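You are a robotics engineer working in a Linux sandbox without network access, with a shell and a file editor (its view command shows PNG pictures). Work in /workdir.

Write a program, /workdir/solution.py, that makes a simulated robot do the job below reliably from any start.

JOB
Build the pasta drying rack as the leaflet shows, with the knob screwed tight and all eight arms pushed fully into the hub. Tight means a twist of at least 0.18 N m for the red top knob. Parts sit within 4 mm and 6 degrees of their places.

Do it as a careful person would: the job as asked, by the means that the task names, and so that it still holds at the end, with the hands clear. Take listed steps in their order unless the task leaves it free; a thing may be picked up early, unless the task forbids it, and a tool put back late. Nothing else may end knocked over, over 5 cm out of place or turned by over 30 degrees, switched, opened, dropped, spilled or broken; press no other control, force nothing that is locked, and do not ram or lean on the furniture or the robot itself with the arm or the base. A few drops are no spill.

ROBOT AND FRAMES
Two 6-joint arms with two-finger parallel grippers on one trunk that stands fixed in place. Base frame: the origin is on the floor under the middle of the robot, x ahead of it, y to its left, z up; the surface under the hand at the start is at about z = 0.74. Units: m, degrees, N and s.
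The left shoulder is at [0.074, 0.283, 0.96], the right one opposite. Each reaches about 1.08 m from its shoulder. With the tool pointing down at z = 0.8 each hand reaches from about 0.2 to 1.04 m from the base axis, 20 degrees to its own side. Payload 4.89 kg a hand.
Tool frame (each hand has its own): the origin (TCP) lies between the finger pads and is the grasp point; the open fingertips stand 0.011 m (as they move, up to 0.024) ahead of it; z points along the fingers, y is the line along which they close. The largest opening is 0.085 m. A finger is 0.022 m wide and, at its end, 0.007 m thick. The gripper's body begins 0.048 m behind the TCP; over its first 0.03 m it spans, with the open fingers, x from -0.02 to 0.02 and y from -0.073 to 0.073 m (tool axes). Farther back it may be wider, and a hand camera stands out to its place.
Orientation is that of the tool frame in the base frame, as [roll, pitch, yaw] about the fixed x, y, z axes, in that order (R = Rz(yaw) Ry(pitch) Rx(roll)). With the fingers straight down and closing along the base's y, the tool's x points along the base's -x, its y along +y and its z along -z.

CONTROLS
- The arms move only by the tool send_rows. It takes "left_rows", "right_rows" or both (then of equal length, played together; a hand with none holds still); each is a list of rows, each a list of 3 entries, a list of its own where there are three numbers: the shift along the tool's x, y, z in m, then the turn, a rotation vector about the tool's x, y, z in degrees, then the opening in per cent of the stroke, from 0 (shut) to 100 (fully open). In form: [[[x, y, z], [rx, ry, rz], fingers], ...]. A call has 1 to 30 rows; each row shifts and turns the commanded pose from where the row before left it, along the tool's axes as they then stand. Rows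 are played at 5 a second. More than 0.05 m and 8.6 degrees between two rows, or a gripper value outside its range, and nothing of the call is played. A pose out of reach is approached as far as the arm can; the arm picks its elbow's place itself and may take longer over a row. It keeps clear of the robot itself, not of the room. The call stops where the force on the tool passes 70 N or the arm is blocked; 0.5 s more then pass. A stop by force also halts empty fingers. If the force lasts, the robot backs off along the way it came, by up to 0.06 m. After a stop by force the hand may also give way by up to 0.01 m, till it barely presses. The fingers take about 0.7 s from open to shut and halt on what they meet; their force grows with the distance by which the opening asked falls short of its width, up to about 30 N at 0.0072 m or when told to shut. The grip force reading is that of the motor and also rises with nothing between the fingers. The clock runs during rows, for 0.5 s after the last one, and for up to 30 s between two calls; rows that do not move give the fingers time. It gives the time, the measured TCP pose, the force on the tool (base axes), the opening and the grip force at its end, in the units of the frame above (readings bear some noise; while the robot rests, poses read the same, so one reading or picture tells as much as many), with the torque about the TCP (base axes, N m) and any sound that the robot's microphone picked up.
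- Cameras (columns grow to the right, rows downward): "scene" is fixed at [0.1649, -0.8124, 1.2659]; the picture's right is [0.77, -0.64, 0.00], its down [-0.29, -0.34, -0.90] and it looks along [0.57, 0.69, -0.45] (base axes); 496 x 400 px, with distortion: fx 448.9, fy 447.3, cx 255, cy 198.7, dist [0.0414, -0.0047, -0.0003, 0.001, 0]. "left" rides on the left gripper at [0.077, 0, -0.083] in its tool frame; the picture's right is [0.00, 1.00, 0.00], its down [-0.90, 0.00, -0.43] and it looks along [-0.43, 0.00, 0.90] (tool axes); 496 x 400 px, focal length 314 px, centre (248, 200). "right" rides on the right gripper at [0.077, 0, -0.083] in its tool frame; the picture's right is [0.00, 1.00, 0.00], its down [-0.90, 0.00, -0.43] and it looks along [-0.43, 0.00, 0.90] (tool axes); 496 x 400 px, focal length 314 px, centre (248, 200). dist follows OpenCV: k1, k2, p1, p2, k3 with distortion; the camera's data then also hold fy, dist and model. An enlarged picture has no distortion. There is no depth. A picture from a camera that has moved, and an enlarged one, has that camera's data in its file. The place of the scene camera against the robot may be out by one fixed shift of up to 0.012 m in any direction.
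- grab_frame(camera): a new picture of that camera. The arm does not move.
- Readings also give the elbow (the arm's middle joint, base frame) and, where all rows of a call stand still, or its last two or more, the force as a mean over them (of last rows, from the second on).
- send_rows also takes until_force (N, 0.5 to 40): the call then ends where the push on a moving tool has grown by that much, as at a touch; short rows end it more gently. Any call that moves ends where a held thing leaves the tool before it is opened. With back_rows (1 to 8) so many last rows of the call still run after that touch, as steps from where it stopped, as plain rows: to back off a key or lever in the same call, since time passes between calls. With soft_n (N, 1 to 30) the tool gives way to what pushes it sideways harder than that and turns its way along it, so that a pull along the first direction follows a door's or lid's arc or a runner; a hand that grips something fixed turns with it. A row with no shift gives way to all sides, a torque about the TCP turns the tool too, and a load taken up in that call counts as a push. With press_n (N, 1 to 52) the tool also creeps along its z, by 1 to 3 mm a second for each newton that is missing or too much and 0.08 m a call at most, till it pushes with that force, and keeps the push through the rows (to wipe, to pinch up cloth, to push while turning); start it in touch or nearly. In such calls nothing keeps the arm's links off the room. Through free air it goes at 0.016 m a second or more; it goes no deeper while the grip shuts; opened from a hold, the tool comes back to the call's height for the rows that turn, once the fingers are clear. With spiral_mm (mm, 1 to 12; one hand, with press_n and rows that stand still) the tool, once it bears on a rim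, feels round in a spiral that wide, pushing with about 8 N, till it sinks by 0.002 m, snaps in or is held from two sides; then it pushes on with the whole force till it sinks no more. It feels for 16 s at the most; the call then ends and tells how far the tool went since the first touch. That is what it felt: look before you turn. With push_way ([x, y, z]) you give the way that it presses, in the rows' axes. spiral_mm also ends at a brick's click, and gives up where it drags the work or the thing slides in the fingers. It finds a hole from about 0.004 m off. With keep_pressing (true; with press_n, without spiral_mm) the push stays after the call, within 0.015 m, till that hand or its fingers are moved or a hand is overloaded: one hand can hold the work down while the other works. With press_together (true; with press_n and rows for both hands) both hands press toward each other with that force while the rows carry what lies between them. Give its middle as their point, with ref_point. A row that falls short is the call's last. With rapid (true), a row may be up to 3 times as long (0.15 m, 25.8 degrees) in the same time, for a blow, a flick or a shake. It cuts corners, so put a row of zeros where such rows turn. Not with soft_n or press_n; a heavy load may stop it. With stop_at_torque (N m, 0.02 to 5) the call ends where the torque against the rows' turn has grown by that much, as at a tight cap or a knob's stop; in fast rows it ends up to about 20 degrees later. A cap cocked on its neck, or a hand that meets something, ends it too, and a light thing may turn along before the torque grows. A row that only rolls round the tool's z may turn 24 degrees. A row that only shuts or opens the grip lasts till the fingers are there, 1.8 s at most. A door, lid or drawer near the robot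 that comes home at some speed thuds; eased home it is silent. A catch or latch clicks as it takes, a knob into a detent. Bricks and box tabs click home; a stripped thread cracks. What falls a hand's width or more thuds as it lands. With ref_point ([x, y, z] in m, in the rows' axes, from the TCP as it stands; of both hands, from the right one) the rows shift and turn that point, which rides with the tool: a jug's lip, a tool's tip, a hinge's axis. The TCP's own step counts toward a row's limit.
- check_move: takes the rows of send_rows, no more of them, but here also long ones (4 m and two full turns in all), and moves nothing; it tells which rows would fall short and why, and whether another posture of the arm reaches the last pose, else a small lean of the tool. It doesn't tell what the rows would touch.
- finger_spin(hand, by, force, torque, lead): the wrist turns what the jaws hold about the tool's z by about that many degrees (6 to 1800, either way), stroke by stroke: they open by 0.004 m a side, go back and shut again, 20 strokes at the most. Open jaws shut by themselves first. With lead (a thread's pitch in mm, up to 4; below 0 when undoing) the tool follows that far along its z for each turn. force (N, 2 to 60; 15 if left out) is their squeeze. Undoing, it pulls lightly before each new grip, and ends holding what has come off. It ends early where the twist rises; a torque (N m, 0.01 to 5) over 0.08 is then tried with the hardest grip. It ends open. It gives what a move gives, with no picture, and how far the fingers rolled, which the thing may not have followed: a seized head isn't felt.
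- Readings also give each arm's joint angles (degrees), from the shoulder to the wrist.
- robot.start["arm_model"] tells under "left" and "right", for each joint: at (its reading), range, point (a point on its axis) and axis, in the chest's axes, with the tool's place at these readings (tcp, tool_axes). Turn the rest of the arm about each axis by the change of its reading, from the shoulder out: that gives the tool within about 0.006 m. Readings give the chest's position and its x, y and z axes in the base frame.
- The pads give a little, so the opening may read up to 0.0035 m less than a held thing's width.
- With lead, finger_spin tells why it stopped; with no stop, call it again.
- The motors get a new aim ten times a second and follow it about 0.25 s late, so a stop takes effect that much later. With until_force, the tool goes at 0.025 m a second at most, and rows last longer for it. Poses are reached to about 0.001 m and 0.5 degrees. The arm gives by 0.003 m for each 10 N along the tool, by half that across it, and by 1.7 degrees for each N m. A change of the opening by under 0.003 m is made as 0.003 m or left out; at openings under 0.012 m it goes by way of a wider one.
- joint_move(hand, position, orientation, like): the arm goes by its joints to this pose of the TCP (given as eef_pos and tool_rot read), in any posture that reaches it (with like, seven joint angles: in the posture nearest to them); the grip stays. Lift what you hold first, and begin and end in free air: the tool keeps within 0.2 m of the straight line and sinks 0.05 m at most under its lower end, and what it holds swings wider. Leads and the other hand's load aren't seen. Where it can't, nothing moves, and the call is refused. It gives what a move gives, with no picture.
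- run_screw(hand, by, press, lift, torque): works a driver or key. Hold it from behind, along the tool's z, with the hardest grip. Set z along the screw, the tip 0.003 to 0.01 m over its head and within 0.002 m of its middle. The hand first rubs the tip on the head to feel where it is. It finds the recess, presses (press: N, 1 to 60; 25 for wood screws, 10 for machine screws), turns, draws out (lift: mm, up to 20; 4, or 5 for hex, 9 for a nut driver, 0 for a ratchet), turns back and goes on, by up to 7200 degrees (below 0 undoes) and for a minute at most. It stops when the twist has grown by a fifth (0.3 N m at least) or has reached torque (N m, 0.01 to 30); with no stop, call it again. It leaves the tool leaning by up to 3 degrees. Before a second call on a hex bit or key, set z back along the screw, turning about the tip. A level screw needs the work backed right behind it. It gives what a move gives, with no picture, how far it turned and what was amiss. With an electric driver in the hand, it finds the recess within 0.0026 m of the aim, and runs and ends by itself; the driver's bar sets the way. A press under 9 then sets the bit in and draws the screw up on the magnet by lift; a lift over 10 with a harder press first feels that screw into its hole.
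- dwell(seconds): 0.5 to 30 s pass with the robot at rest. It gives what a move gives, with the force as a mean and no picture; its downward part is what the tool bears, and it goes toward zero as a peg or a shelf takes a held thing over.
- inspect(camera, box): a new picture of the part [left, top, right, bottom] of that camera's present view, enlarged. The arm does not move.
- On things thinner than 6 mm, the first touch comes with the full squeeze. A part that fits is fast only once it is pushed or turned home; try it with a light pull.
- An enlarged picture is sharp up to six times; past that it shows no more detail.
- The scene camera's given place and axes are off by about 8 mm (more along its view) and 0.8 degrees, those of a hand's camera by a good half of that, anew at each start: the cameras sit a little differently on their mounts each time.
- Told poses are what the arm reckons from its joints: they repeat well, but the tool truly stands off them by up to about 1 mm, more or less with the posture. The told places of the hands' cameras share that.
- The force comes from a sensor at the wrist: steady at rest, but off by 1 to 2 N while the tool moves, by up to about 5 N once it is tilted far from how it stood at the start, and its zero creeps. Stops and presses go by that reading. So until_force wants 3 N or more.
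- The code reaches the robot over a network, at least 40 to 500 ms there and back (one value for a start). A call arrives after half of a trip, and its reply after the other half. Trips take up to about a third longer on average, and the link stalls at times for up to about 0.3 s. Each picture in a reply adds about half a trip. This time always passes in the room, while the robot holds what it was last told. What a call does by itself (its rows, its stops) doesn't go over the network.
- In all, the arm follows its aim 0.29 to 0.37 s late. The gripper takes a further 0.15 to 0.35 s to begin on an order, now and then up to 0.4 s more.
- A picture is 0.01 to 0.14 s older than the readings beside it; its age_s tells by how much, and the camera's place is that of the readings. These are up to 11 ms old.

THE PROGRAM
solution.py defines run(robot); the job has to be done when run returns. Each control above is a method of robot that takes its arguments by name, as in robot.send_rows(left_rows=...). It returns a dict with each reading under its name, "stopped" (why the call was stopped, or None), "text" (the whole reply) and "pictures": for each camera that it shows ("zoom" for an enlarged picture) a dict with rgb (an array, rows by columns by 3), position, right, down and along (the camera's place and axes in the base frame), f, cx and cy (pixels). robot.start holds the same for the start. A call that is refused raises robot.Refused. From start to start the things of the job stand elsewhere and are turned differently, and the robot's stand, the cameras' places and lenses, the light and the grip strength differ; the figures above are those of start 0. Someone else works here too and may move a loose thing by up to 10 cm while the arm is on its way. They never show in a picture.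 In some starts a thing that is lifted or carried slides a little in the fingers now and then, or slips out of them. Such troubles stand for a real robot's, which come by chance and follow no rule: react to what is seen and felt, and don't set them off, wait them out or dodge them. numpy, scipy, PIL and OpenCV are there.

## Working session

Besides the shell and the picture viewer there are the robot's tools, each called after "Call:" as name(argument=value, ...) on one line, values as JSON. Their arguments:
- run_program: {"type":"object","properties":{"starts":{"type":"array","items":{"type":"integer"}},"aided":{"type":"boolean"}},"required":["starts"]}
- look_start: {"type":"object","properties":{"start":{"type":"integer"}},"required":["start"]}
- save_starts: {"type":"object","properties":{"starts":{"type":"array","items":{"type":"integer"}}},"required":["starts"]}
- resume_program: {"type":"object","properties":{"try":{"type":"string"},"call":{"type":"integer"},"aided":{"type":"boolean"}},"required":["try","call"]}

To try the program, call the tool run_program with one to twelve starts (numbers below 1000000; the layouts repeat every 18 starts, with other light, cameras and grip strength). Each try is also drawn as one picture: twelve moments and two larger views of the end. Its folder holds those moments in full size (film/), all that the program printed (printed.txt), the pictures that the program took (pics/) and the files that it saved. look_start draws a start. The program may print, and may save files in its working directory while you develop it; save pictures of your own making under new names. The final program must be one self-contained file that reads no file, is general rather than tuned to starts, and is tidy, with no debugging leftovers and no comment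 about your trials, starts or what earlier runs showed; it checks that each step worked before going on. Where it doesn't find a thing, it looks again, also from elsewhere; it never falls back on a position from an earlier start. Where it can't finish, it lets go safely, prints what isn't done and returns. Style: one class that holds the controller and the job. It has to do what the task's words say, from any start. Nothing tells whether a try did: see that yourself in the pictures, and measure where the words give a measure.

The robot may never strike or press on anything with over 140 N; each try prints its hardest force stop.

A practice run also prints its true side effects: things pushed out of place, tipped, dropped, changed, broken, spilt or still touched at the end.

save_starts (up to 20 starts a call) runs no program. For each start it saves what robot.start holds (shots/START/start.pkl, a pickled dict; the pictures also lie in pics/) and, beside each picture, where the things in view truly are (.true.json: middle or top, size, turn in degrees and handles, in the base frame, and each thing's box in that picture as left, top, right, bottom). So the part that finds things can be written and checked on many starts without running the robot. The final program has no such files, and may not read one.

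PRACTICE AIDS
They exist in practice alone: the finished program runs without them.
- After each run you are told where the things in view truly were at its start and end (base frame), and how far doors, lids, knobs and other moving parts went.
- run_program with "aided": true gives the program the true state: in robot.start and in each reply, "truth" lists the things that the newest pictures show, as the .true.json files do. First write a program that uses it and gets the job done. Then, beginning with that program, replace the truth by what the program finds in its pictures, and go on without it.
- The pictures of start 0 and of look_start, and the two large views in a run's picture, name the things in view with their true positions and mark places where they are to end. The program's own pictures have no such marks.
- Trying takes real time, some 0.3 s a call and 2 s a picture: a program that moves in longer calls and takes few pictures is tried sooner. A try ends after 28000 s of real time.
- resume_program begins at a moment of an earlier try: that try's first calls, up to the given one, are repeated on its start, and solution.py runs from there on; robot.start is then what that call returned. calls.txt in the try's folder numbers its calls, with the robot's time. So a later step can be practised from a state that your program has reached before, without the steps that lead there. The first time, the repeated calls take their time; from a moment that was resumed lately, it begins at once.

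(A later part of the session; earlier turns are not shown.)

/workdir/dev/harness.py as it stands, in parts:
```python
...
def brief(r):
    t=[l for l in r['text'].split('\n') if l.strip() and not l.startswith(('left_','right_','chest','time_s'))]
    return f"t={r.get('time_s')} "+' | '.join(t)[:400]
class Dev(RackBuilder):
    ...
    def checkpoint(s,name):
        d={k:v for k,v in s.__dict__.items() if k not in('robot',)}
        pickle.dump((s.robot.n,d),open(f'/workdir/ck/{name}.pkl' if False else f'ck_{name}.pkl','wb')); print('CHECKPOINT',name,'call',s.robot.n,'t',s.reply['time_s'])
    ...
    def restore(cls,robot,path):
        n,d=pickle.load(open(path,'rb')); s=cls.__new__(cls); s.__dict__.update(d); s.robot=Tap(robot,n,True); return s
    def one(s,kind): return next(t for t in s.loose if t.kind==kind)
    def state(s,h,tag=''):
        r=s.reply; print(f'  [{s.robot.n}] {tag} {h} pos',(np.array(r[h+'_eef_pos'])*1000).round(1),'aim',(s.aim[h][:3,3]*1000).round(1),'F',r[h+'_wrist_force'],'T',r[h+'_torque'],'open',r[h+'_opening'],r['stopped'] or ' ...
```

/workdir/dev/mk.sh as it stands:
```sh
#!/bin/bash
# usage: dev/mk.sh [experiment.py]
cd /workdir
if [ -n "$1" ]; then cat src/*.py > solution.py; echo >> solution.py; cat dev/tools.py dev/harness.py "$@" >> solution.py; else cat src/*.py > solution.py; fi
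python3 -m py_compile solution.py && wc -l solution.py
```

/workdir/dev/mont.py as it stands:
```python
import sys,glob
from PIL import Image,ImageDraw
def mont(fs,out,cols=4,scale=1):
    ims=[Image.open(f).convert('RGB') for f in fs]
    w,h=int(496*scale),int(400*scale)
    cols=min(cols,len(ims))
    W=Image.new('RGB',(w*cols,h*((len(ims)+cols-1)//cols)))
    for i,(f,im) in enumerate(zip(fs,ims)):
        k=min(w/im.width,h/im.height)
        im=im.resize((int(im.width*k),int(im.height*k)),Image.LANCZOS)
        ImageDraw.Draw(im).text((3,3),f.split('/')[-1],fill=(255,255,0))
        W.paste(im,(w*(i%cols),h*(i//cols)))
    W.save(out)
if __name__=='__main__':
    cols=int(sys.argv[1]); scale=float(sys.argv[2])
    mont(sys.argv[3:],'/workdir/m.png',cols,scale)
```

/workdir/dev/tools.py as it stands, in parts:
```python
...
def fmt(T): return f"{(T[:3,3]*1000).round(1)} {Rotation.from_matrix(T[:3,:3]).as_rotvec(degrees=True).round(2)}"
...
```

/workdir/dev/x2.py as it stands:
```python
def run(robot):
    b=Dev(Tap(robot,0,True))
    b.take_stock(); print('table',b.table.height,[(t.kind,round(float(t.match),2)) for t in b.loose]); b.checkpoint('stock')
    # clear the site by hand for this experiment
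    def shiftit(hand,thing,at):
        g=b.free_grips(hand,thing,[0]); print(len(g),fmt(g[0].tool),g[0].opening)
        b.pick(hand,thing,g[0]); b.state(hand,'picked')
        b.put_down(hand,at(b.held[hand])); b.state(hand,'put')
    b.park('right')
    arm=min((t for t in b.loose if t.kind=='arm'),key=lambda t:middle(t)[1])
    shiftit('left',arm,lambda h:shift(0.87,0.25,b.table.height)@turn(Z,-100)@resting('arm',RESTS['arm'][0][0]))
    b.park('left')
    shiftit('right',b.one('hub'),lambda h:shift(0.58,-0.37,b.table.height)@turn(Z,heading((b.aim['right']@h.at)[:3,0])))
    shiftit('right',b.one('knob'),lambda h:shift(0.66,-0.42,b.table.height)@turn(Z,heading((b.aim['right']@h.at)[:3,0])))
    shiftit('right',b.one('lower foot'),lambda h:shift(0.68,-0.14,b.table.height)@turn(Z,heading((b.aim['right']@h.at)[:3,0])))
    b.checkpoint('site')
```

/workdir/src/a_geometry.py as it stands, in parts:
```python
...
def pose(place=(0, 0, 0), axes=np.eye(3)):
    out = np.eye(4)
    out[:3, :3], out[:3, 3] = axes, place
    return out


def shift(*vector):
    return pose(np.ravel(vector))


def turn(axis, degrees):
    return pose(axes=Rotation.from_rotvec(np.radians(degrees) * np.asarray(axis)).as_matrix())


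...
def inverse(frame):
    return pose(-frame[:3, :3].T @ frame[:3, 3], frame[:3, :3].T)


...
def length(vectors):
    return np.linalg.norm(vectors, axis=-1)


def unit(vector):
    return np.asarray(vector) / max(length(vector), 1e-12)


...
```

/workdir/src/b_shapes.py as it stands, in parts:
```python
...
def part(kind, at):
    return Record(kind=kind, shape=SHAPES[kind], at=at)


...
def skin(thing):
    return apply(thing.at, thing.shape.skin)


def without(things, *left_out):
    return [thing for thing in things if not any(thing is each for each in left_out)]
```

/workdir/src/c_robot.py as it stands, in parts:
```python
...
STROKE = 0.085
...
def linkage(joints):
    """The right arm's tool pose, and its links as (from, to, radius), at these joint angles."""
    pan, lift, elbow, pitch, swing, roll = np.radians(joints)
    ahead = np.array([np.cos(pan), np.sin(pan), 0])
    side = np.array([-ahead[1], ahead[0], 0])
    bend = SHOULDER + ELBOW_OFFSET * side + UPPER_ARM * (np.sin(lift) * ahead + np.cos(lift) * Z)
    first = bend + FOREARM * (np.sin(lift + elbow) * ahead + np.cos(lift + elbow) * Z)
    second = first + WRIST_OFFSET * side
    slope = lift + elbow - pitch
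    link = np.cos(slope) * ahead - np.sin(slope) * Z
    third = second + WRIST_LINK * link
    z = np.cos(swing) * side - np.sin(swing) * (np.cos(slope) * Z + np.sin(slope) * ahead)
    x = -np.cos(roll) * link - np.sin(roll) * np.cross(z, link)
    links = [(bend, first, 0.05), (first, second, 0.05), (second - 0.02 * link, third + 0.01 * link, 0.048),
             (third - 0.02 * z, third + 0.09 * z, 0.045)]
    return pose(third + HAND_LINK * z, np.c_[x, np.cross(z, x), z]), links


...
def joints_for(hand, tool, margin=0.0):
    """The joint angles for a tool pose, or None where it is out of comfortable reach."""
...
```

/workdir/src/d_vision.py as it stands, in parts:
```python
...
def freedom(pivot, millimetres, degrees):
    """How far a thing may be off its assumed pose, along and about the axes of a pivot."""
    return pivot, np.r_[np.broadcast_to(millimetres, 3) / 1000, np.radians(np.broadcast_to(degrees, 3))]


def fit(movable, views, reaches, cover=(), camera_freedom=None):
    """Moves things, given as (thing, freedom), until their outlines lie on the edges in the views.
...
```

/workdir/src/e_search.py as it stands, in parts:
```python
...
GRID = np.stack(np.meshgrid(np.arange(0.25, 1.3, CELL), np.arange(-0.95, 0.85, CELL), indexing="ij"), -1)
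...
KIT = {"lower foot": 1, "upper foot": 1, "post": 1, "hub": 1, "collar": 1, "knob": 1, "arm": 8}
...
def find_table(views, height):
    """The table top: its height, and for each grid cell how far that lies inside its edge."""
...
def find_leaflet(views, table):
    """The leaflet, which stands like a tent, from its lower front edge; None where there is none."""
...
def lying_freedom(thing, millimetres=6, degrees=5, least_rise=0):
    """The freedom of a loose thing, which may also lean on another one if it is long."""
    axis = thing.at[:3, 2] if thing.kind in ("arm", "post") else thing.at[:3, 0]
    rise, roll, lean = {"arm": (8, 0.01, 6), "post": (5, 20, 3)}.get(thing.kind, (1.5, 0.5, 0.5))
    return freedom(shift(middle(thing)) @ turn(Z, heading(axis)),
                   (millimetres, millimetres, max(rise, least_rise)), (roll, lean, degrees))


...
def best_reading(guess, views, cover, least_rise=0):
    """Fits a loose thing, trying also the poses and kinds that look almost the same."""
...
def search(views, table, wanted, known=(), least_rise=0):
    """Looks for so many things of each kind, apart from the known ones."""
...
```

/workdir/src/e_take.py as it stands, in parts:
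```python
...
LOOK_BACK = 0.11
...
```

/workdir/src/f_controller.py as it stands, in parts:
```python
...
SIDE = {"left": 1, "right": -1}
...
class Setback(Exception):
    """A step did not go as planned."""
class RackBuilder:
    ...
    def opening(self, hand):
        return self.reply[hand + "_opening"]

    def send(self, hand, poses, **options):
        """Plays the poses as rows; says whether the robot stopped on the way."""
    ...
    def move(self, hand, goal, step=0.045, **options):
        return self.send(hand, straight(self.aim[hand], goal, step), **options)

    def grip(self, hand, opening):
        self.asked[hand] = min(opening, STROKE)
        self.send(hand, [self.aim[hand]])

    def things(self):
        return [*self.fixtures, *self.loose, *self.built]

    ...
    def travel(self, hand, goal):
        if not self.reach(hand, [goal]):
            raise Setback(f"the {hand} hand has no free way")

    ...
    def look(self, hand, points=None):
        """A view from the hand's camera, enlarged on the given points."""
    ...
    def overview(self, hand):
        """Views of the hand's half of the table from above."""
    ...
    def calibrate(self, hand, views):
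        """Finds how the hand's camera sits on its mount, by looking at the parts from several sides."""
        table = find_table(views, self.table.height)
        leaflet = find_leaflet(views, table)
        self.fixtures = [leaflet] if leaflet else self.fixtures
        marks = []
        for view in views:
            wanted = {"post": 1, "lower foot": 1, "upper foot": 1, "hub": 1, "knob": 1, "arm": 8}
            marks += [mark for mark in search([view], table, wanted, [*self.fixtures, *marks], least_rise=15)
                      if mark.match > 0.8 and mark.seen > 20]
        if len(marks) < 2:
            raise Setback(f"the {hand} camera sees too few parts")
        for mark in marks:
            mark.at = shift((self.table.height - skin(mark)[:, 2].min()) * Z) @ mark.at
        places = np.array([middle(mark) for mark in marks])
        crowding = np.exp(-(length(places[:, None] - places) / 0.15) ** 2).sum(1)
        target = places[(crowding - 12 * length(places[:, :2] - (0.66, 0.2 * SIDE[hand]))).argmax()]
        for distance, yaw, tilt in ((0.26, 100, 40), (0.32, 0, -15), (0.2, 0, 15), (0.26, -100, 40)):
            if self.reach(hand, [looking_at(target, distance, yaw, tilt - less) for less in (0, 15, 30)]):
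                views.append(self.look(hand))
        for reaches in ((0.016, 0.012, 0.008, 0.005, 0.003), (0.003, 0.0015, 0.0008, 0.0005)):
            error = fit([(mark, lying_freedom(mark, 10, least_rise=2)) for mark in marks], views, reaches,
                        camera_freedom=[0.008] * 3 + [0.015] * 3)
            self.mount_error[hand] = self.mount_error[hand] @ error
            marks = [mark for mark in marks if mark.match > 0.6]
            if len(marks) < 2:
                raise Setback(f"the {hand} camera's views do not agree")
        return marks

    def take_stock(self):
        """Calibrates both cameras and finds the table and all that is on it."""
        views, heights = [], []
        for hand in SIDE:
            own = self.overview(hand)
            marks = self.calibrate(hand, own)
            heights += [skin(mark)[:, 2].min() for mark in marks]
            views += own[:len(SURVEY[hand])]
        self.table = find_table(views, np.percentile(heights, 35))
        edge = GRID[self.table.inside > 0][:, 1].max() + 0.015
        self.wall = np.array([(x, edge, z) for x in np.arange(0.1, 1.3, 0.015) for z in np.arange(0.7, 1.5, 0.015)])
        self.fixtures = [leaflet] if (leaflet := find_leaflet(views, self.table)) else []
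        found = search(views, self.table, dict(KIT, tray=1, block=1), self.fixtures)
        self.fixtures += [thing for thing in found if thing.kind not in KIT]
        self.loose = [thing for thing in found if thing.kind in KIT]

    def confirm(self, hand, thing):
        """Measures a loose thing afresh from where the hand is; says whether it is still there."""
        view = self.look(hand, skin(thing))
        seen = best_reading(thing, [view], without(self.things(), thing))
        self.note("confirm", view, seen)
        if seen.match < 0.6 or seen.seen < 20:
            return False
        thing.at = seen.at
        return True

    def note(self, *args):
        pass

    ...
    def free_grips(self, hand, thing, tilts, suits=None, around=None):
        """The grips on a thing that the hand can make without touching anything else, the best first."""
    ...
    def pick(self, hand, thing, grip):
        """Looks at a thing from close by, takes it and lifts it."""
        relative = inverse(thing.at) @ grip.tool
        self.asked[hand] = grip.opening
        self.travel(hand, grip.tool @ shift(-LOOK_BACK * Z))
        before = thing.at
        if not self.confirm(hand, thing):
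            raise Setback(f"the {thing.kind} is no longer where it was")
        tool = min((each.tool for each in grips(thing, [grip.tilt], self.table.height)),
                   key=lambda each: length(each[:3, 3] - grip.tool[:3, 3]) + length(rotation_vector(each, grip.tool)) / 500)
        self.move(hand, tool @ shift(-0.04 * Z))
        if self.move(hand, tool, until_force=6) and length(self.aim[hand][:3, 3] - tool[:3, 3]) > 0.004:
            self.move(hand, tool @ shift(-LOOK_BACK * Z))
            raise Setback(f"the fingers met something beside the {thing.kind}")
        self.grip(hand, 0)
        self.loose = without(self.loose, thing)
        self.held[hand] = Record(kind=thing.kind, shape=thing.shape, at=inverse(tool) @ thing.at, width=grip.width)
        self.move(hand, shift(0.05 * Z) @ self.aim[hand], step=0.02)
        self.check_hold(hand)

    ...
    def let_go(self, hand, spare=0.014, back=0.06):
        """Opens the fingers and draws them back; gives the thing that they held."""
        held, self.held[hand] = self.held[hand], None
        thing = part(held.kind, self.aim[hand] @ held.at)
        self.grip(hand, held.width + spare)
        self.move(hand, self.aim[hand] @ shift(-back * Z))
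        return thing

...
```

Call:
run_program(starts=[0])

```text
start 0: the program crashed; ended at 14 s after 6 calls; force stops 0; side effects: none; picture: runs/010_start0/film.png
truly, at the start (base frame, m): lower rack foot middle [0.763, -0.024, 0.754], turned -92.0 degrees; upper rack foot middle [0.748, -0.51, 0.754], turned 85.0 degrees; turned rack post middle [0.908, -0.195, 0.757], turned 162.0 degrees; red rack hub middle [0.579, -0.216, 0.754], turned -94.0 degrees; wooden collar middle [0.687, -0.308, 0.746], turned 136.0 degrees; drying arm middle [0.725, 0.362, 0.761], turned 180.0 degrees; drying arm middle [0.772, 0.43, 0.746], turned -23.0 degrees; drying arm middle [0.578, 0.08, 0.746], turned -52.0 degrees; drying arm middle [0.891, 0.017, 0.746], turned -143.0 degrees; drying arm middle [0.725, 0.234, 0.761], turned 180.0 degrees; drying arm middle [0.666, -0.076, 0.746], turned -127.0 degrees; drying arm middle [0.661, 0.33, 0.757], turned -179.0 degrees; drying arm middle [0.725, 0.138, 0.761], turned 180.0 degrees; red top knob middle [0.752, -0.212, 0.755], turned 79.0 degrees
truly, at the end (base frame, m): lower rack foot middle [0.763, -0.024, 0.754], turned -92.0 degrees; upper rack foot middle [0.748, -0.51, 0.754], turned 85.0 degrees; turned rack post middle [0.908, -0.195, 0.757], turned 162.0 degrees; red rack hub middle [0.579, -0.216, 0.754], turned -94.0 degrees; wooden collar middle [0.687, -0.308, 0.746], turned 136.0 degrees; drying arm middle [0.725, 0.362, 0.761], turned 180.0 degrees; drying arm middle [0.772, 0.43, 0.746], turned -23.0 degrees; drying arm middle [0.578, 0.08, 0.746], turned -52.0 degrees; drying arm middle [0.891, 0.017, 0.746], turned -143.0 degrees; drying arm middle [0.725, 0.234,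 0.761], turned 180.0 degrees; drying arm middle [0.666, -0.076, 0.746], turned -127.0 degrees; drying arm middle [0.661, 0.33, 0.757], turned -179.0 degrees; drying arm middle [0.725, 0.138, 0.761], turned 180.0 degrees; red top knob middle [0.752, -0.212, 0.755], turned 79.0 degrees
[6] send_rows {} t=14.3 left joints allow a turn about the tool's z of: [240.0, -100.0] | the left forearm leant on something, up to 27 N | stops so far: 1 | stopped in row 13 (left hand): the arm was blocked; the commanded pose is now the measured one
Traceback (most recent call last):
  File "solution.py", line 1107, in run
    b.take_stock(); print('table',b.table.height,[(t.kind,round(float(t.match),2)) for t in b.loose]); b.checkpoint('stock')
    ~~~~~~~~~~~~^^
  File "solution.py", line 954, in take_stock
    marks = self.calibrate(hand, own)
  File "solution.py", line 938, in calibrate
    if self.reach(hand, [looking_at(target, distance, yaw, tilt - less) for less in (0, 15, 30)]):
       ~~~~~~~~~~^^^^^^^^^^^^^^^^^^^^^^^^^^^^^^^^^^^^^^^^^^^^^^^^^^^^^^^^^^^^^^^^^^^^^^^^^^^^^^^^
  File "solution.py", line 878, in reach
    raise Setback(f"the {hand} hand was stopped on its way: {self.reply['stopped']}")
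<run_path>.Setback: the left hand was stopped on its way: stopped in row 13 (left hand): the arm was blocked; the commanded pose is now the measured one
```

```bash
cd /workdir && ls runs/010_start0/film | tail -4; cat runs/010_start0/calls.txt | cut -c1-200; python3 dev/mont.py 2 1 $(ls runs/010_start0/film/* | tail -2)
```

```text
08_14s.png
09_14s.png
10_14s.png
11_14s.png
1 2.6 s send_rows
2 4.4 s send_rows
3 4.5 s grab_frame
4 6.7 s send_rows
5 6.7 s grab_frame
6 14.3 s send_rows
```

View /workdir/m.png

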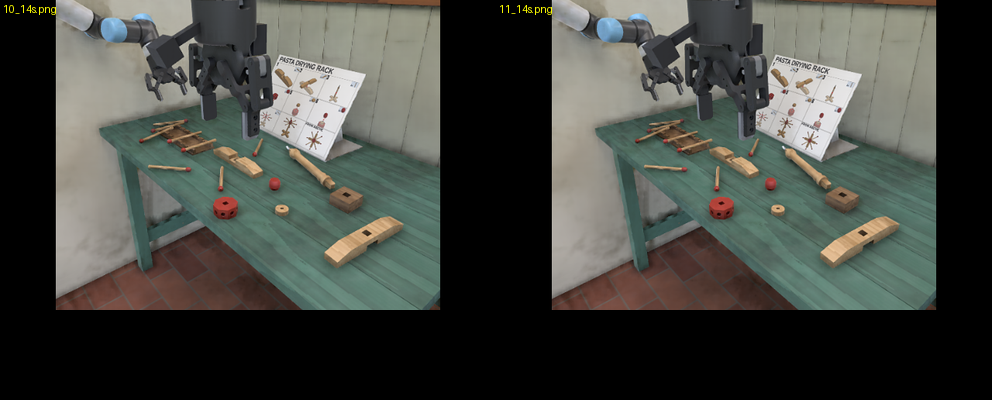

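```bash
cd /workdir && python3 - <<'E'
s=open('src/f_controller.py').read()
s=s.replace('''        table = find_table(views, self.table.height)
        leaflet = find_leaflet(views, table)
        self.fixtures = [leaflet] if leaflet else self.fixtures
        marks = []''','''        marks = []''')
s=s.replace("search([view], table, wanted,","search([view], self.table, wanted,")
a=s.index('    def take_stock'); b=s.index('        found = search(views, self.table, dict(KIT')
s=s[:a]+'''    def map_room(self, views, height):
        """Finds the table, the leaflet on it and the wall along its left edge."""
        self.table = find_table(views, height)
        edge = GRID[self.table.inside > 0][:, 1].max()
        self.wall = np.array([(x, edge, z) for x in np.arange(0.1, 1.3, 0.015) for z in np.arange(0.7, 1.5, 0.015)])
        leaflet = find_leaflet(views, self.table)
        self.fixtures = [leaflet] if leaflet else []

    def take_stock(self):
        """Calibrates both cameras and finds all that is on the table."""
        views, heights = [], []
        for hand in SIDE:
            own = self.overview(hand)
            views += own
            self.map_room(views, self.table.height)
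            heights += [skin(mark)[:, 2].min() for mark in self.calibrate(hand, own)]
        self.map_room(views, np.percentile(heights, 35))
'''+s[b:]
open('src/f_controller.py','w').write(s)
s=open('src/c_robot.py').read()
s=s.replace('''    links = [(bend, first, 0.05), (first, second, 0.05), (second - 0.02 * link, third + 0.01 * link, 0.048),
             (third - 0.02 * z, third + 0.09 * z, 0.045)]''','''    links = [(bend - 0.01 * side, bend + 0.13 * side, 0.065), (bend, first, 0.05), (first - 0.02 * side, second, 0.05),
             (second - 0.02 * link, third + 0.01 * link, 0.048), (third - 0.02 * z, third + 0.09 * z, 0.045)]''')
open('src/c_robot.py','w').write(s)
s=open('dev/harness.py').read()
s=s.replace("('left_','right_','chest','time_s')","('left_','right_','chest','time_s','left joints','right joints')")
open('dev/harness.py','w').write(s)
E
dev/mk.sh dev/x2.py
```

```text
1122 solution.py
```

Call:
run_program(starts=[0])

```text
start 0: the program ran to its end; ended at 128 s after 72 calls; force stops 0; side effects: none; picture: runs/011_start0/film.png
truly, at the start (base frame, m): lower rack foot middle [0.763, -0.024, 0.754], turned -92.0 degrees; upper rack foot middle [0.748, -0.51, 0.754], turned 85.0 degrees; turned rack post middle [0.908, -0.195, 0.757], turned 162.0 degrees; red rack hub middle [0.579, -0.216, 0.754], turned -94.0 degrees; wooden collar middle [0.687, -0.308, 0.746], turned 136.0 degrees; drying arm middle [0.725, 0.362, 0.761], turned 180.0 degrees; drying arm middle [0.772, 0.43, 0.746], turned -23.0 degrees; drying arm middle [0.578, 0.08, 0.746], turned -52.0 degrees; drying arm middle [0.891, 0.017, 0.746], turned -143.0 degrees; drying arm middle [0.725, 0.234, 0.761], turned 180.0 degrees; drying arm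 middle [0.666, -0.076, 0.746], turned -127.0 degrees; drying arm middle [0.661, 0.33, 0.757], turned -179.0 degrees; drying arm middle [0.725, 0.138, 0.761], turned 180.0 degrees; red top knob middle [0.752, -0.212, 0.755], turned 79.0 degrees
truly, at the end (base frame, m): lower rack foot middle [0.68, -0.14, 0.754], turned -92.0 degrees; upper rack foot middle [0.748, -0.51, 0.754], turned 85.0 degrees; turned rack post middle [0.908, -0.195, 0.757], turned 162.0 degrees; red rack hub middle [0.58, -0.37, 0.754], turned -94.0 degrees; wooden collar middle [0.687, -0.308, 0.746], turned 136.0 degrees; drying arm middle [0.725, 0.362, 0.761], turned 180.0 degrees; drying arm middle [0.772, 0.43, 0.746], turned -23.0 degrees; drying arm middle [0.578, 0.08, 0.746], turned -52.0 degrees; drying arm middle [0.891, 0.017, 0.746], turned -143.0 degrees; drying arm middle [0.725, 0.234, 0.761], turned 180.0 degrees; drying arm middle [0.871, 0.249, 0.746], turned -100.0 degrees; drying arm middle [0.661, 0.33, 0.757], turned -179.0 degrees; drying arm middle [0.725, 0.138, 0.761], turned 180.0 degrees; red top knob middle [0.66, -0.419, 0.755], turned 77.0 degrees; leaflet middle [1.099, 0.002, 0.873], turned -94.0 degrees
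table 0.7393184957244535 [('post', 0.98), ('upper foot', 0.94), ('lower foot', 0.97), ('hub', 0.91), ('knob', 1.0), ('arm', 1.0), ('arm', 0.99), ('arm', 0.97), ('arm', 1.0), ('arm', 0.99), ('arm', 0.96), ('arm', 0.95), ('arm', 0.89), ('collar', 0.91)]
CHECKPOINT stock call 26 t 47.4
14 [659.1 -83.6 765.1] [  79.66 -160.69    0.5 ] 0.034
  [29] confirm arm:1.00/242
[31] send_rows {'until_force': 6} t=64.8 
  [33] picked left pos [659.6 -83.4 814.9] aim [659.2 -83.  815.1] F [0.0, 0.2, -0.1] T [-0.02, 0.01, -0.02] open 0.0099 
[36] send_rows {'until_force': 4} t=73.1 
  [38] put left pos [868.5 241.6 827.1] aim [868.6 242.  826.8] F [-0.4, 0.1, 0.2] T [0.0, -0.05, -0.03] open 0.0244 
8 [ 578.7 -216.4  768.2] [  7.19 179.86  -0.  ] 0.082
  [41] confirm hub:1.00/383
[43] send_rows {'until_force': 6} t=85.7 
  [45] picked right pos [ 578.5 -215.   817.9] aim [ 579.2 -215.3  817.9] F [0.4, 0.8, -1.4] T [-0.17, 0.06, -0.02] open 0.058 
[48] send_rows {'until_force': 4} t=93.2 
  [50] put right pos [ 579.1 -369.7  826.6] aim [ 579.9 -370.1  827.4] F [0.3, 0.2, -0.8] T [-0.05, 0.03, -0.01] open 0.0725 
22 [ 752.1 -212.6  768.7] [ -0.65 180.     0.  ] 0.056
  [52] confirm knob:0.98/179
[54] send_rows {'until_force': 6} t=101.4 
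  [56] picked right pos [ 752.4 -211.2  818.9] aim [ 752.9 -211.3  818.8] F [0.1, -0.1, -0.5] T [-0.02, 0.01, -0.01] open 0.0313 
[59] send_rows {'until_force': 4} t=109.1 
  [61] put right pos [ 660.1 -419.6  827.9] aim [ 660.  -420.   828.4] F [0.7, 0.3, -0.3] T [-0.08, 0.08, -0.03] open 0.046 
12 [764.3  12.  769.9] [-125.6   128.94    0.  ] 0.06
  [63] confirm lower foot:1.00/301
[65] send_rows {'until_force': 6} t=118.3 
  [67] picked right pos [765.2  12.  821.4] aim [764.9  11.7 821.7] F [-0.2, 0.2, -2.4] T [0.0, -0.04, -0.01] open 0.0361 
[70] send_rows {'until_force': 4} t=125.3 stopped in row 1 (right hand): the force on the tool changed by as much as was asked; the commanded pose now lies on the row's line, as far along as the tool got
  [72] put right pos [ 681.3 -105.8  831. ] aim [ 681.6 -104.9  831.1] F [0.1, 0.6, -0.5] T [-0.12, -0.01, -0.02] open 0.0504 
CHECKPOINT site call 72 t 127.9
```

```bash
cd /workdir && python3 - <<'E'
s=open('src/f_controller.py').read()
s=s.replace("        relative = inverse(thing.at) @ grip.tool\n","").replace("        before = thing.at\n","")
s+='''    # ------------------------------------------------------------ putting parts together

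    def in_hand(self, hand):
        """The held part in the base frame, with the freedom that it has between the pads."""
        held, tool = self.held[hand], self.aim[hand]
        axis = held.at[:3, 2] if held.kind in ("arm", "post") else X
        x = unit(axis * (1, 0, 1))
        pivot = tool @ pose((0, 0, 0.015), np.c_[x, Y, np.cross(x, Y)])
        roll = {"post": 10, "arm": 0.01}.get(held.kind, 1)
        return part(held.kind, tool @ held.at), freedom(pivot, (5, 1.5, 4), (roll, 5, 1))

    def align(self, hand, views, target, slack):
        """Measures the held part and the part that it goes onto in the same views."""
        thing, loose = self.in_hand(hand)
        fit([(thing, loose), (target, slack)], views, (0.005, 0.003, 0.0015, 0.0008, 0.0004), without(self.things(), target))
        self.note("align", views[-1], thing, target)
        self.held[hand].at = inverse(self.aim[hand]) @ thing.at
        return thing

'''
open('src/f_controller.py','w').write(s)
E
cat >> dev/harness.py <<'E'
    def steps(s,h,way,total,step,limit):
        a=s.aim[h]; p0=None; out=[]
        for d in np.arange(step,total+1e-6,step):
            s.send(h,[shift(np.asarray(way)*d)@a]*3); r=s.reply
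            f=np.array(r.get(h+'_mean force',r[h+'_wrist_force'])); p=(np.array(r[h+'_eef_pos'])-a[:3,3])@way
            snd=[l for l in r['text'].split('\n') if 'sound' in l or 'click' in l or 'heard' in l]
            out.append(f"{d*1000:.0f}:{p*1000:.1f}:{-f@way:.0f}/{length(f-(f@way)*np.asarray(way)):.0f}"+(str(snd) if snd else ''))
            if -f@way>limit or r['stopped']: break
        print('  steps aim:pos:F/side',' '.join(out))
E
cat > dev/x3.py <<'E'
def run(robot):
    b=Dev.restore(robot,'/workdir/runs/011_start0/ck_site.pkl'); h='right'
    low=b.one('lower foot'); b.loose=without(b.loose,low); b.built=[low]
    up=b.one('upper foot')
    G=b.free_grips(h,up,[0],lambda g:(inverse(g.tool)@up.at)[0,3]>0.03); b.pick(h,up,G[0])
    held=b.held[h]; print(fmt(held.at))
    opts=[low.at@turn(Z,a) for a in (90,-90)]; opts.sort(key=lambda o:abs((joints_for(h,o@inverse(held.at),-30))[5]))
    seat=inverse(low.at)@opts[0]
    b.travel(h,shift(0.045*Z)@low.at@seat@inverse(held.at))
    for i in range(2):
        v=b.look(h); old=low.at
        t=b.align(h,[v],low,freedom(low.at,(3,3,1),(0.3,0.3,2))); print('held',fmt(held.at),'low',fmt(low.at),(np.sqrt(np.diag(t.doubt))*[1e3,1e3,1e3,57,57,57]).round(2))
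        b.move(h,shift(0.035*Z)@low.at@seat@inverse(held.at))
    b.checkpoint('hover2')
    b.steps(h,-Z,0.046,0.002,25); b.state(h)
    b.built.append(b.let_go(h,back=0.1)); up=b.built[-1]
    v=b.look(h); fit([(up,freedom(up.at,4,3)),(low,freedom(low.at,(3,3,1),(0.3,0.3,2)))],[v],(0.004,0.002,0.001,0.0005)); b.note('after',v,up,low); print(fmt(inverse(low.at)@up.at))
    b.checkpoint('feet')
E
dev/mk.sh dev/x3.py
```

```text
1150 solution.py
```

Call:
resume_program(try="011_start0", call=72)

```text
start 0: the program crashed; ended at 138 s after 6 calls; force stops 0; side effects: none; picture: runs/012_start0/film.png
truly, at the start (base frame, m): lower rack foot middle [0.763, -0.024, 0.754], turned -92.0 degrees; upper rack foot middle [0.748, -0.51, 0.754], turned 85.0 degrees; turned rack post middle [0.908, -0.195, 0.757], turned 162.0 degrees; red rack hub middle [0.579, -0.216, 0.754], turned -94.0 degrees; wooden collar middle [0.687, -0.308, 0.746], turned 136.0 degrees; drying arm middle [0.725, 0.362, 0.761], turned 180.0 degrees; drying arm middle [0.772, 0.43, 0.746], turned -23.0 degrees; drying arm middle [0.578, 0.08, 0.746], turned -52.0 degrees; drying arm middle [0.891, 0.017, 0.746], turned -143.0 degrees; drying arm middle [0.725, 0.234, 0.761], turned 180.0 degrees; drying arm middle [0.666, -0.076, 0.746], turned -127.0 degrees; drying arm middle [0.661, 0.33, 0.757], turned -179.0 degrees; drying arm middle [0.725, 0.138, 0.761], turned 180.0 degrees; red top knob middle [0.752, -0.212, 0.755], turned 79.0 degrees
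truly, at the end (base frame, m): lower rack foot middle [0.68, -0.14, 0.754], turned -92.0 degrees; upper rack foot middle [0.761, -0.595, 0.754], turned 85.0 degrees; turned rack post middle [0.908, -0.195, 0.757], turned 162.0 degrees; red rack hub middle [0.58, -0.37, 0.754], turned -94.0 degrees; wooden collar middle [0.687, -0.308, 0.746], turned 136.0 degrees; drying arm middle [0.725, 0.362, 0.761], turned 180.0 degrees; drying arm middle [0.772, 0.43, 0.746], turned -23.0 degrees; drying arm middle [0.578, 0.08, 0.746], turned -52.0 degrees; drying arm middle [0.891, 0.017, 0.746], turned -143.0 degrees; drying arm middle [0.725, 0.234, 0.761], turned 180.0 degrees; drying arm middle [0.871, 0.249, 0.746], turned -100.0 degrees; drying arm middle [0.661, 0.33, 0.757], turned -179.0 degrees; drying arm middle [0.725, 0.138, 0.761], turned 180.0 degrees; red top knob middle [0.66, -0.419, 0.755], turned 77.0 degrees
  [74] confirm upper foot:0.96/309
[76] send_rows {'until_force': 6} t=134.7 
Traceback (most recent call last):
  File "solution.py", line 1137, in run
    G=b.free_grips(h,up,[0],lambda g:(inverse(g.tool)@up.at)[0,3]>0.03); b.pick(h,up,G[0])
                                                                         ~~~~~~^^^^^^^^^^^
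  File "solution.py", line 1016, in pick
    self.check_hold(hand)
    ~~~~~~~~~~~~~~~^^^^^^
  File "solution.py", line 1021, in check_hold
    raise Setback(f"the {held.kind} is not in the fingers as it should be")
<run_path>.Setback: the upper foot is not in the fingers as it should be
```

```bash
cd /workdir && python3 - <<'E'
s=open('src/f_controller.py').read()
s=s.replace('''        if self.move(hand, tool, until_force=6) and length(self.aim[hand][:3, 3] - tool[:3, 3]) > 0.004:
            self.move(hand, tool @ shift(-LOOK_BACK * Z))
            raise Setback(f"the fingers met something beside the {thing.kind}")
        self.grip(hand, 0)
''','''        self.move(hand, tool, until_force=6)
        if length(self.aim[hand][:3, 3] - tool[:3, 3]) > 0.004 or not self.confirm(hand, thing, close=True):
            self.move(hand, tool @ shift(-LOOK_BACK * Z))
            raise Setback(f"the {thing.kind} is not between the fingers")
        self.grip(hand, 0)
        self.aim[hand] = tool = self.aim[hand]
''').replace("        self.aim[hand] = tool = self.aim[hand]\n","")
s=s.replace("at=inverse(tool) @ thing.at, width=grip.width)","at=inverse(self.aim[hand]) @ thing.at,\n                                 width=grip.width)")
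s=s.replace('''    def confirm(self, hand, thing):
        """Measures a loose thing afresh from where the hand is; says whether it is still there."""
        view = self.look(hand, skin(thing))
        seen = best_reading(thing, [view], without(self.things(), thing))
''','''    def confirm(self, hand, thing, close=False):
        """Measures a loose thing afresh from where the hand is; says whether it is still there."""
        view, cover = self.look(hand, skin(thing)), without(self.things(), thing)
        if close:
            seen = part(thing.kind, thing.at)
            fit([(seen, lying_freedom(seen, 2, 1))], [view], (0.003, 0.0015, 0.0006), cover)
        else:
            seen = best_reading(thing, [view], cover)
''')
s=s.replace('''    def confirm(''','''    def look_again(self):
        """Finds the loose parts afresh."""
        views = [view for hand in SIDE for view in self.overview(hand)]
        wanted = {kind: count - sum(thing.kind == kind for thing in self.built) for kind, count in KIT.items()}
        self.loose = search(views, self.table, wanted, [*self.fixtures, *self.built])

    def confirm(''')
open('src/f_controller.py','w').write(s)
s=open('dev/x3.py').read()
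s=s.replace('''    up=b.one('upper foot')
    G=b.free_grips(h,up,[0],lambda g:(inverse(g.tool)@up.at)[0,3]>0.03); b.pick(h,up,G[0])
''','''    b.get(h,'upper foot',[0],lambda g,t:(inverse(g.tool)@t.at)[0,3]>0.03)
''')
open('dev/x3.py','w').write(s)
E
cat >> dev/harness.py <<'E'
    def get(s,h,kind,tilts,ok=lambda g,t:True):
        for i in range(3):
            try:
                opts=[(g.cost,n,t,g) for t in s.loose if t.kind==kind for n,g in enumerate(s.free_grips(h,t,tilts,lambda g:ok(g,t))[:1])]
                _,_,t,g=min(opts,key=lambda o:o[0]); s.pick(h,t,g); print('  got',kind,fmt(s.held[h].at),s.opening(h)); return
            except Setback as e:
                print('  SETBACK',e); s.held[h]=None; s.grip(h,STROKE); s.look_again()
E
dev/mk.sh dev/x3.py
```

```text
1168 solution.py
```

Call:
resume_program(try="011_start0", call=72)

```text
start 0: the program ran to its end; ended at 206 s after 55 calls; force stops 0; side effects: none; picture: runs/013_start0/film.png
truly, at the start (base frame, m): lower rack foot middle [0.763, -0.024, 0.754], turned -92.0 degrees; upper rack foot middle [0.748, -0.51, 0.754], turned 85.0 degrees; turned rack post middle [0.908, -0.195, 0.757], turned 162.0 degrees; red rack hub middle [0.579, -0.216, 0.754], turned -94.0 degrees; wooden collar middle [0.687, -0.308, 0.746], turned 136.0 degrees; drying arm middle [0.725, 0.362, 0.761], turned 180.0 degrees; drying arm middle [0.772, 0.43, 0.746], turned -23.0 degrees; drying arm middle [0.578, 0.08, 0.746], turned -52.0 degrees; drying arm middle [0.891, 0.017, 0.746], turned -143.0 degrees; drying arm middle [0.725, 0.234, 0.761], turned 180.0 degrees; drying arm middle [0.666, -0.076, 0.746], turned -127.0 degrees; drying arm middle [0.661, 0.33, 0.757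], turned -179.0 degrees; drying arm middle [0.725, 0.138, 0.761], turned 180.0 degrees; red top knob middle [0.752, -0.212, 0.755], turned 79.0 degrees
truly, at the end (base frame, m): lower rack foot middle [0.679, -0.139, 0.754], turned -92.0 degrees; upper rack foot middle [0.68, -0.139, 0.754], turned 88.0 degrees; turned rack post middle [0.908, -0.195, 0.757], turned 162.0 degrees; red rack hub middle [0.58, -0.37, 0.754], turned -94.0 degrees; wooden collar middle [0.687, -0.308, 0.746], turned 136.0 degrees; drying arm middle [0.725, 0.362, 0.761], turned 180.0 degrees; drying arm middle [0.772, 0.43, 0.746], turned -23.0 degrees; drying arm middle [0.578, 0.08, 0.746], turned -52.0 degrees; drying arm middle [0.891, 0.017, 0.746], turned -143.0 degrees; drying arm middle [0.725, 0.234, 0.761], turned 180.0 degrees; drying arm middle [0.871, 0.249, 0.746], turned -100.0 degrees; drying arm middle [0.661, 0.33, 0.757], turned -179.0 degrees; drying arm middle [0.725, 0.138, 0.761], turned 180.0 degrees; red top knob middle [0.66, -0.419, 0.755], turned 77.0 degrees; leaflet middle [1.099, 0.002, 0.873], turned -94.0 degrees
  [74] confirm upper foot:0.96/308
[76] send_rows {'until_force': 6} t=134.7 
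  [77] confirm upper foot:0.00/366
  SETBACK the upper foot is not between the fingers
  [91] confirm upper foot:0.96/309
[93] send_rows {'until_force': 6} t=163.2 
  [94] confirm upper foot:1.00/358
  got upper foot [35.3  0.3 31.1] [-179.85   -0.02    0.16] 0.0361
[35.3  0.3 31.1] [-179.85   -0.02    0.16]
  [98] align upper foot:0.79/303 lower foot:0.99/235
held [33.9  0.9 30.2] [-179.84    0.18    0.32] low [ 679.7 -138.5  739.9] [ 0.06  0.41 87.97] [0.09 0.13 0.22 0.67 0.2  0.05]
  [100] align upper foot:0.88/303 lower foot:0.99/232
held [33.9  0.2 29.9] [-179.72    0.52    0.25] low [ 679.9 -138.8  740. ] [ 0.25  0.56 87.9 ] [0.08 0.13 0.21 0.66 0.2  0.05]
CHECKPOINT hover2 call 101 t 171.8
  steps aim:pos:F/side 2:1.6:-1/0 4:3.8:-1/0 6:5.2:-1/0 8:8.0:-2/1 10:9.3:-2/1 12:11.6:-2/0 14:13.5:-2/0 16:16.1:-2/0 18:17.6:-1/0 20:19.9:-1/1 22:21.5:-2/0 24:24.0:2/2 26:25.6:-1/1 28:27.9:-1/0 30:29.4:-1/1 32:32.0:-1/1 34:33.6:-1/0 36:34.3:1/0 38:34.5:6/2 40:34.5:11/4 42:37.9:20/4 44:41.4:24/3 46:41.4:27/4
  [124]  right pos [ 714.8 -140.4  763.3] aim [ 714.8 -140.4  763.3] F [-3.2, -3.5, 27.9] T [-0.16, 0.05, 0.02] open 0.0361 
  [127] after upper foot:0.98/263 lower foot:0.99/276
[0.1 0.5 1.5] [-0.17  0.22 90.04]
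CHECKPOINT feet call 127 t 206.3
```

```bash
cd /workdir && python3 dev/mont.py 3 0.62 runs/013_start0/v098_align.jpg runs/013_start0/v100_align.jpg runs/013_start0/v127_after.jpg; tail -5 runs/013_start0/calls.txt; ls runs/013_start0
```

```text
123 201.1 s send_rows
124 202.4 s send_rows
125 204.9 s send_rows
126 206.3 s send_rows
127 206.3 s grab_frame
calls.txt
ck_feet.pkl
ck_hover2.pkl
film
film.png
pics
printed.txt
solution.py
v074_confirm.jpg
v077_confirm.jpg
v091_confirm.jpg
v094_confirm.jpg
v098_align.jpg
v100_align.jpg
v127_after.jpg
```

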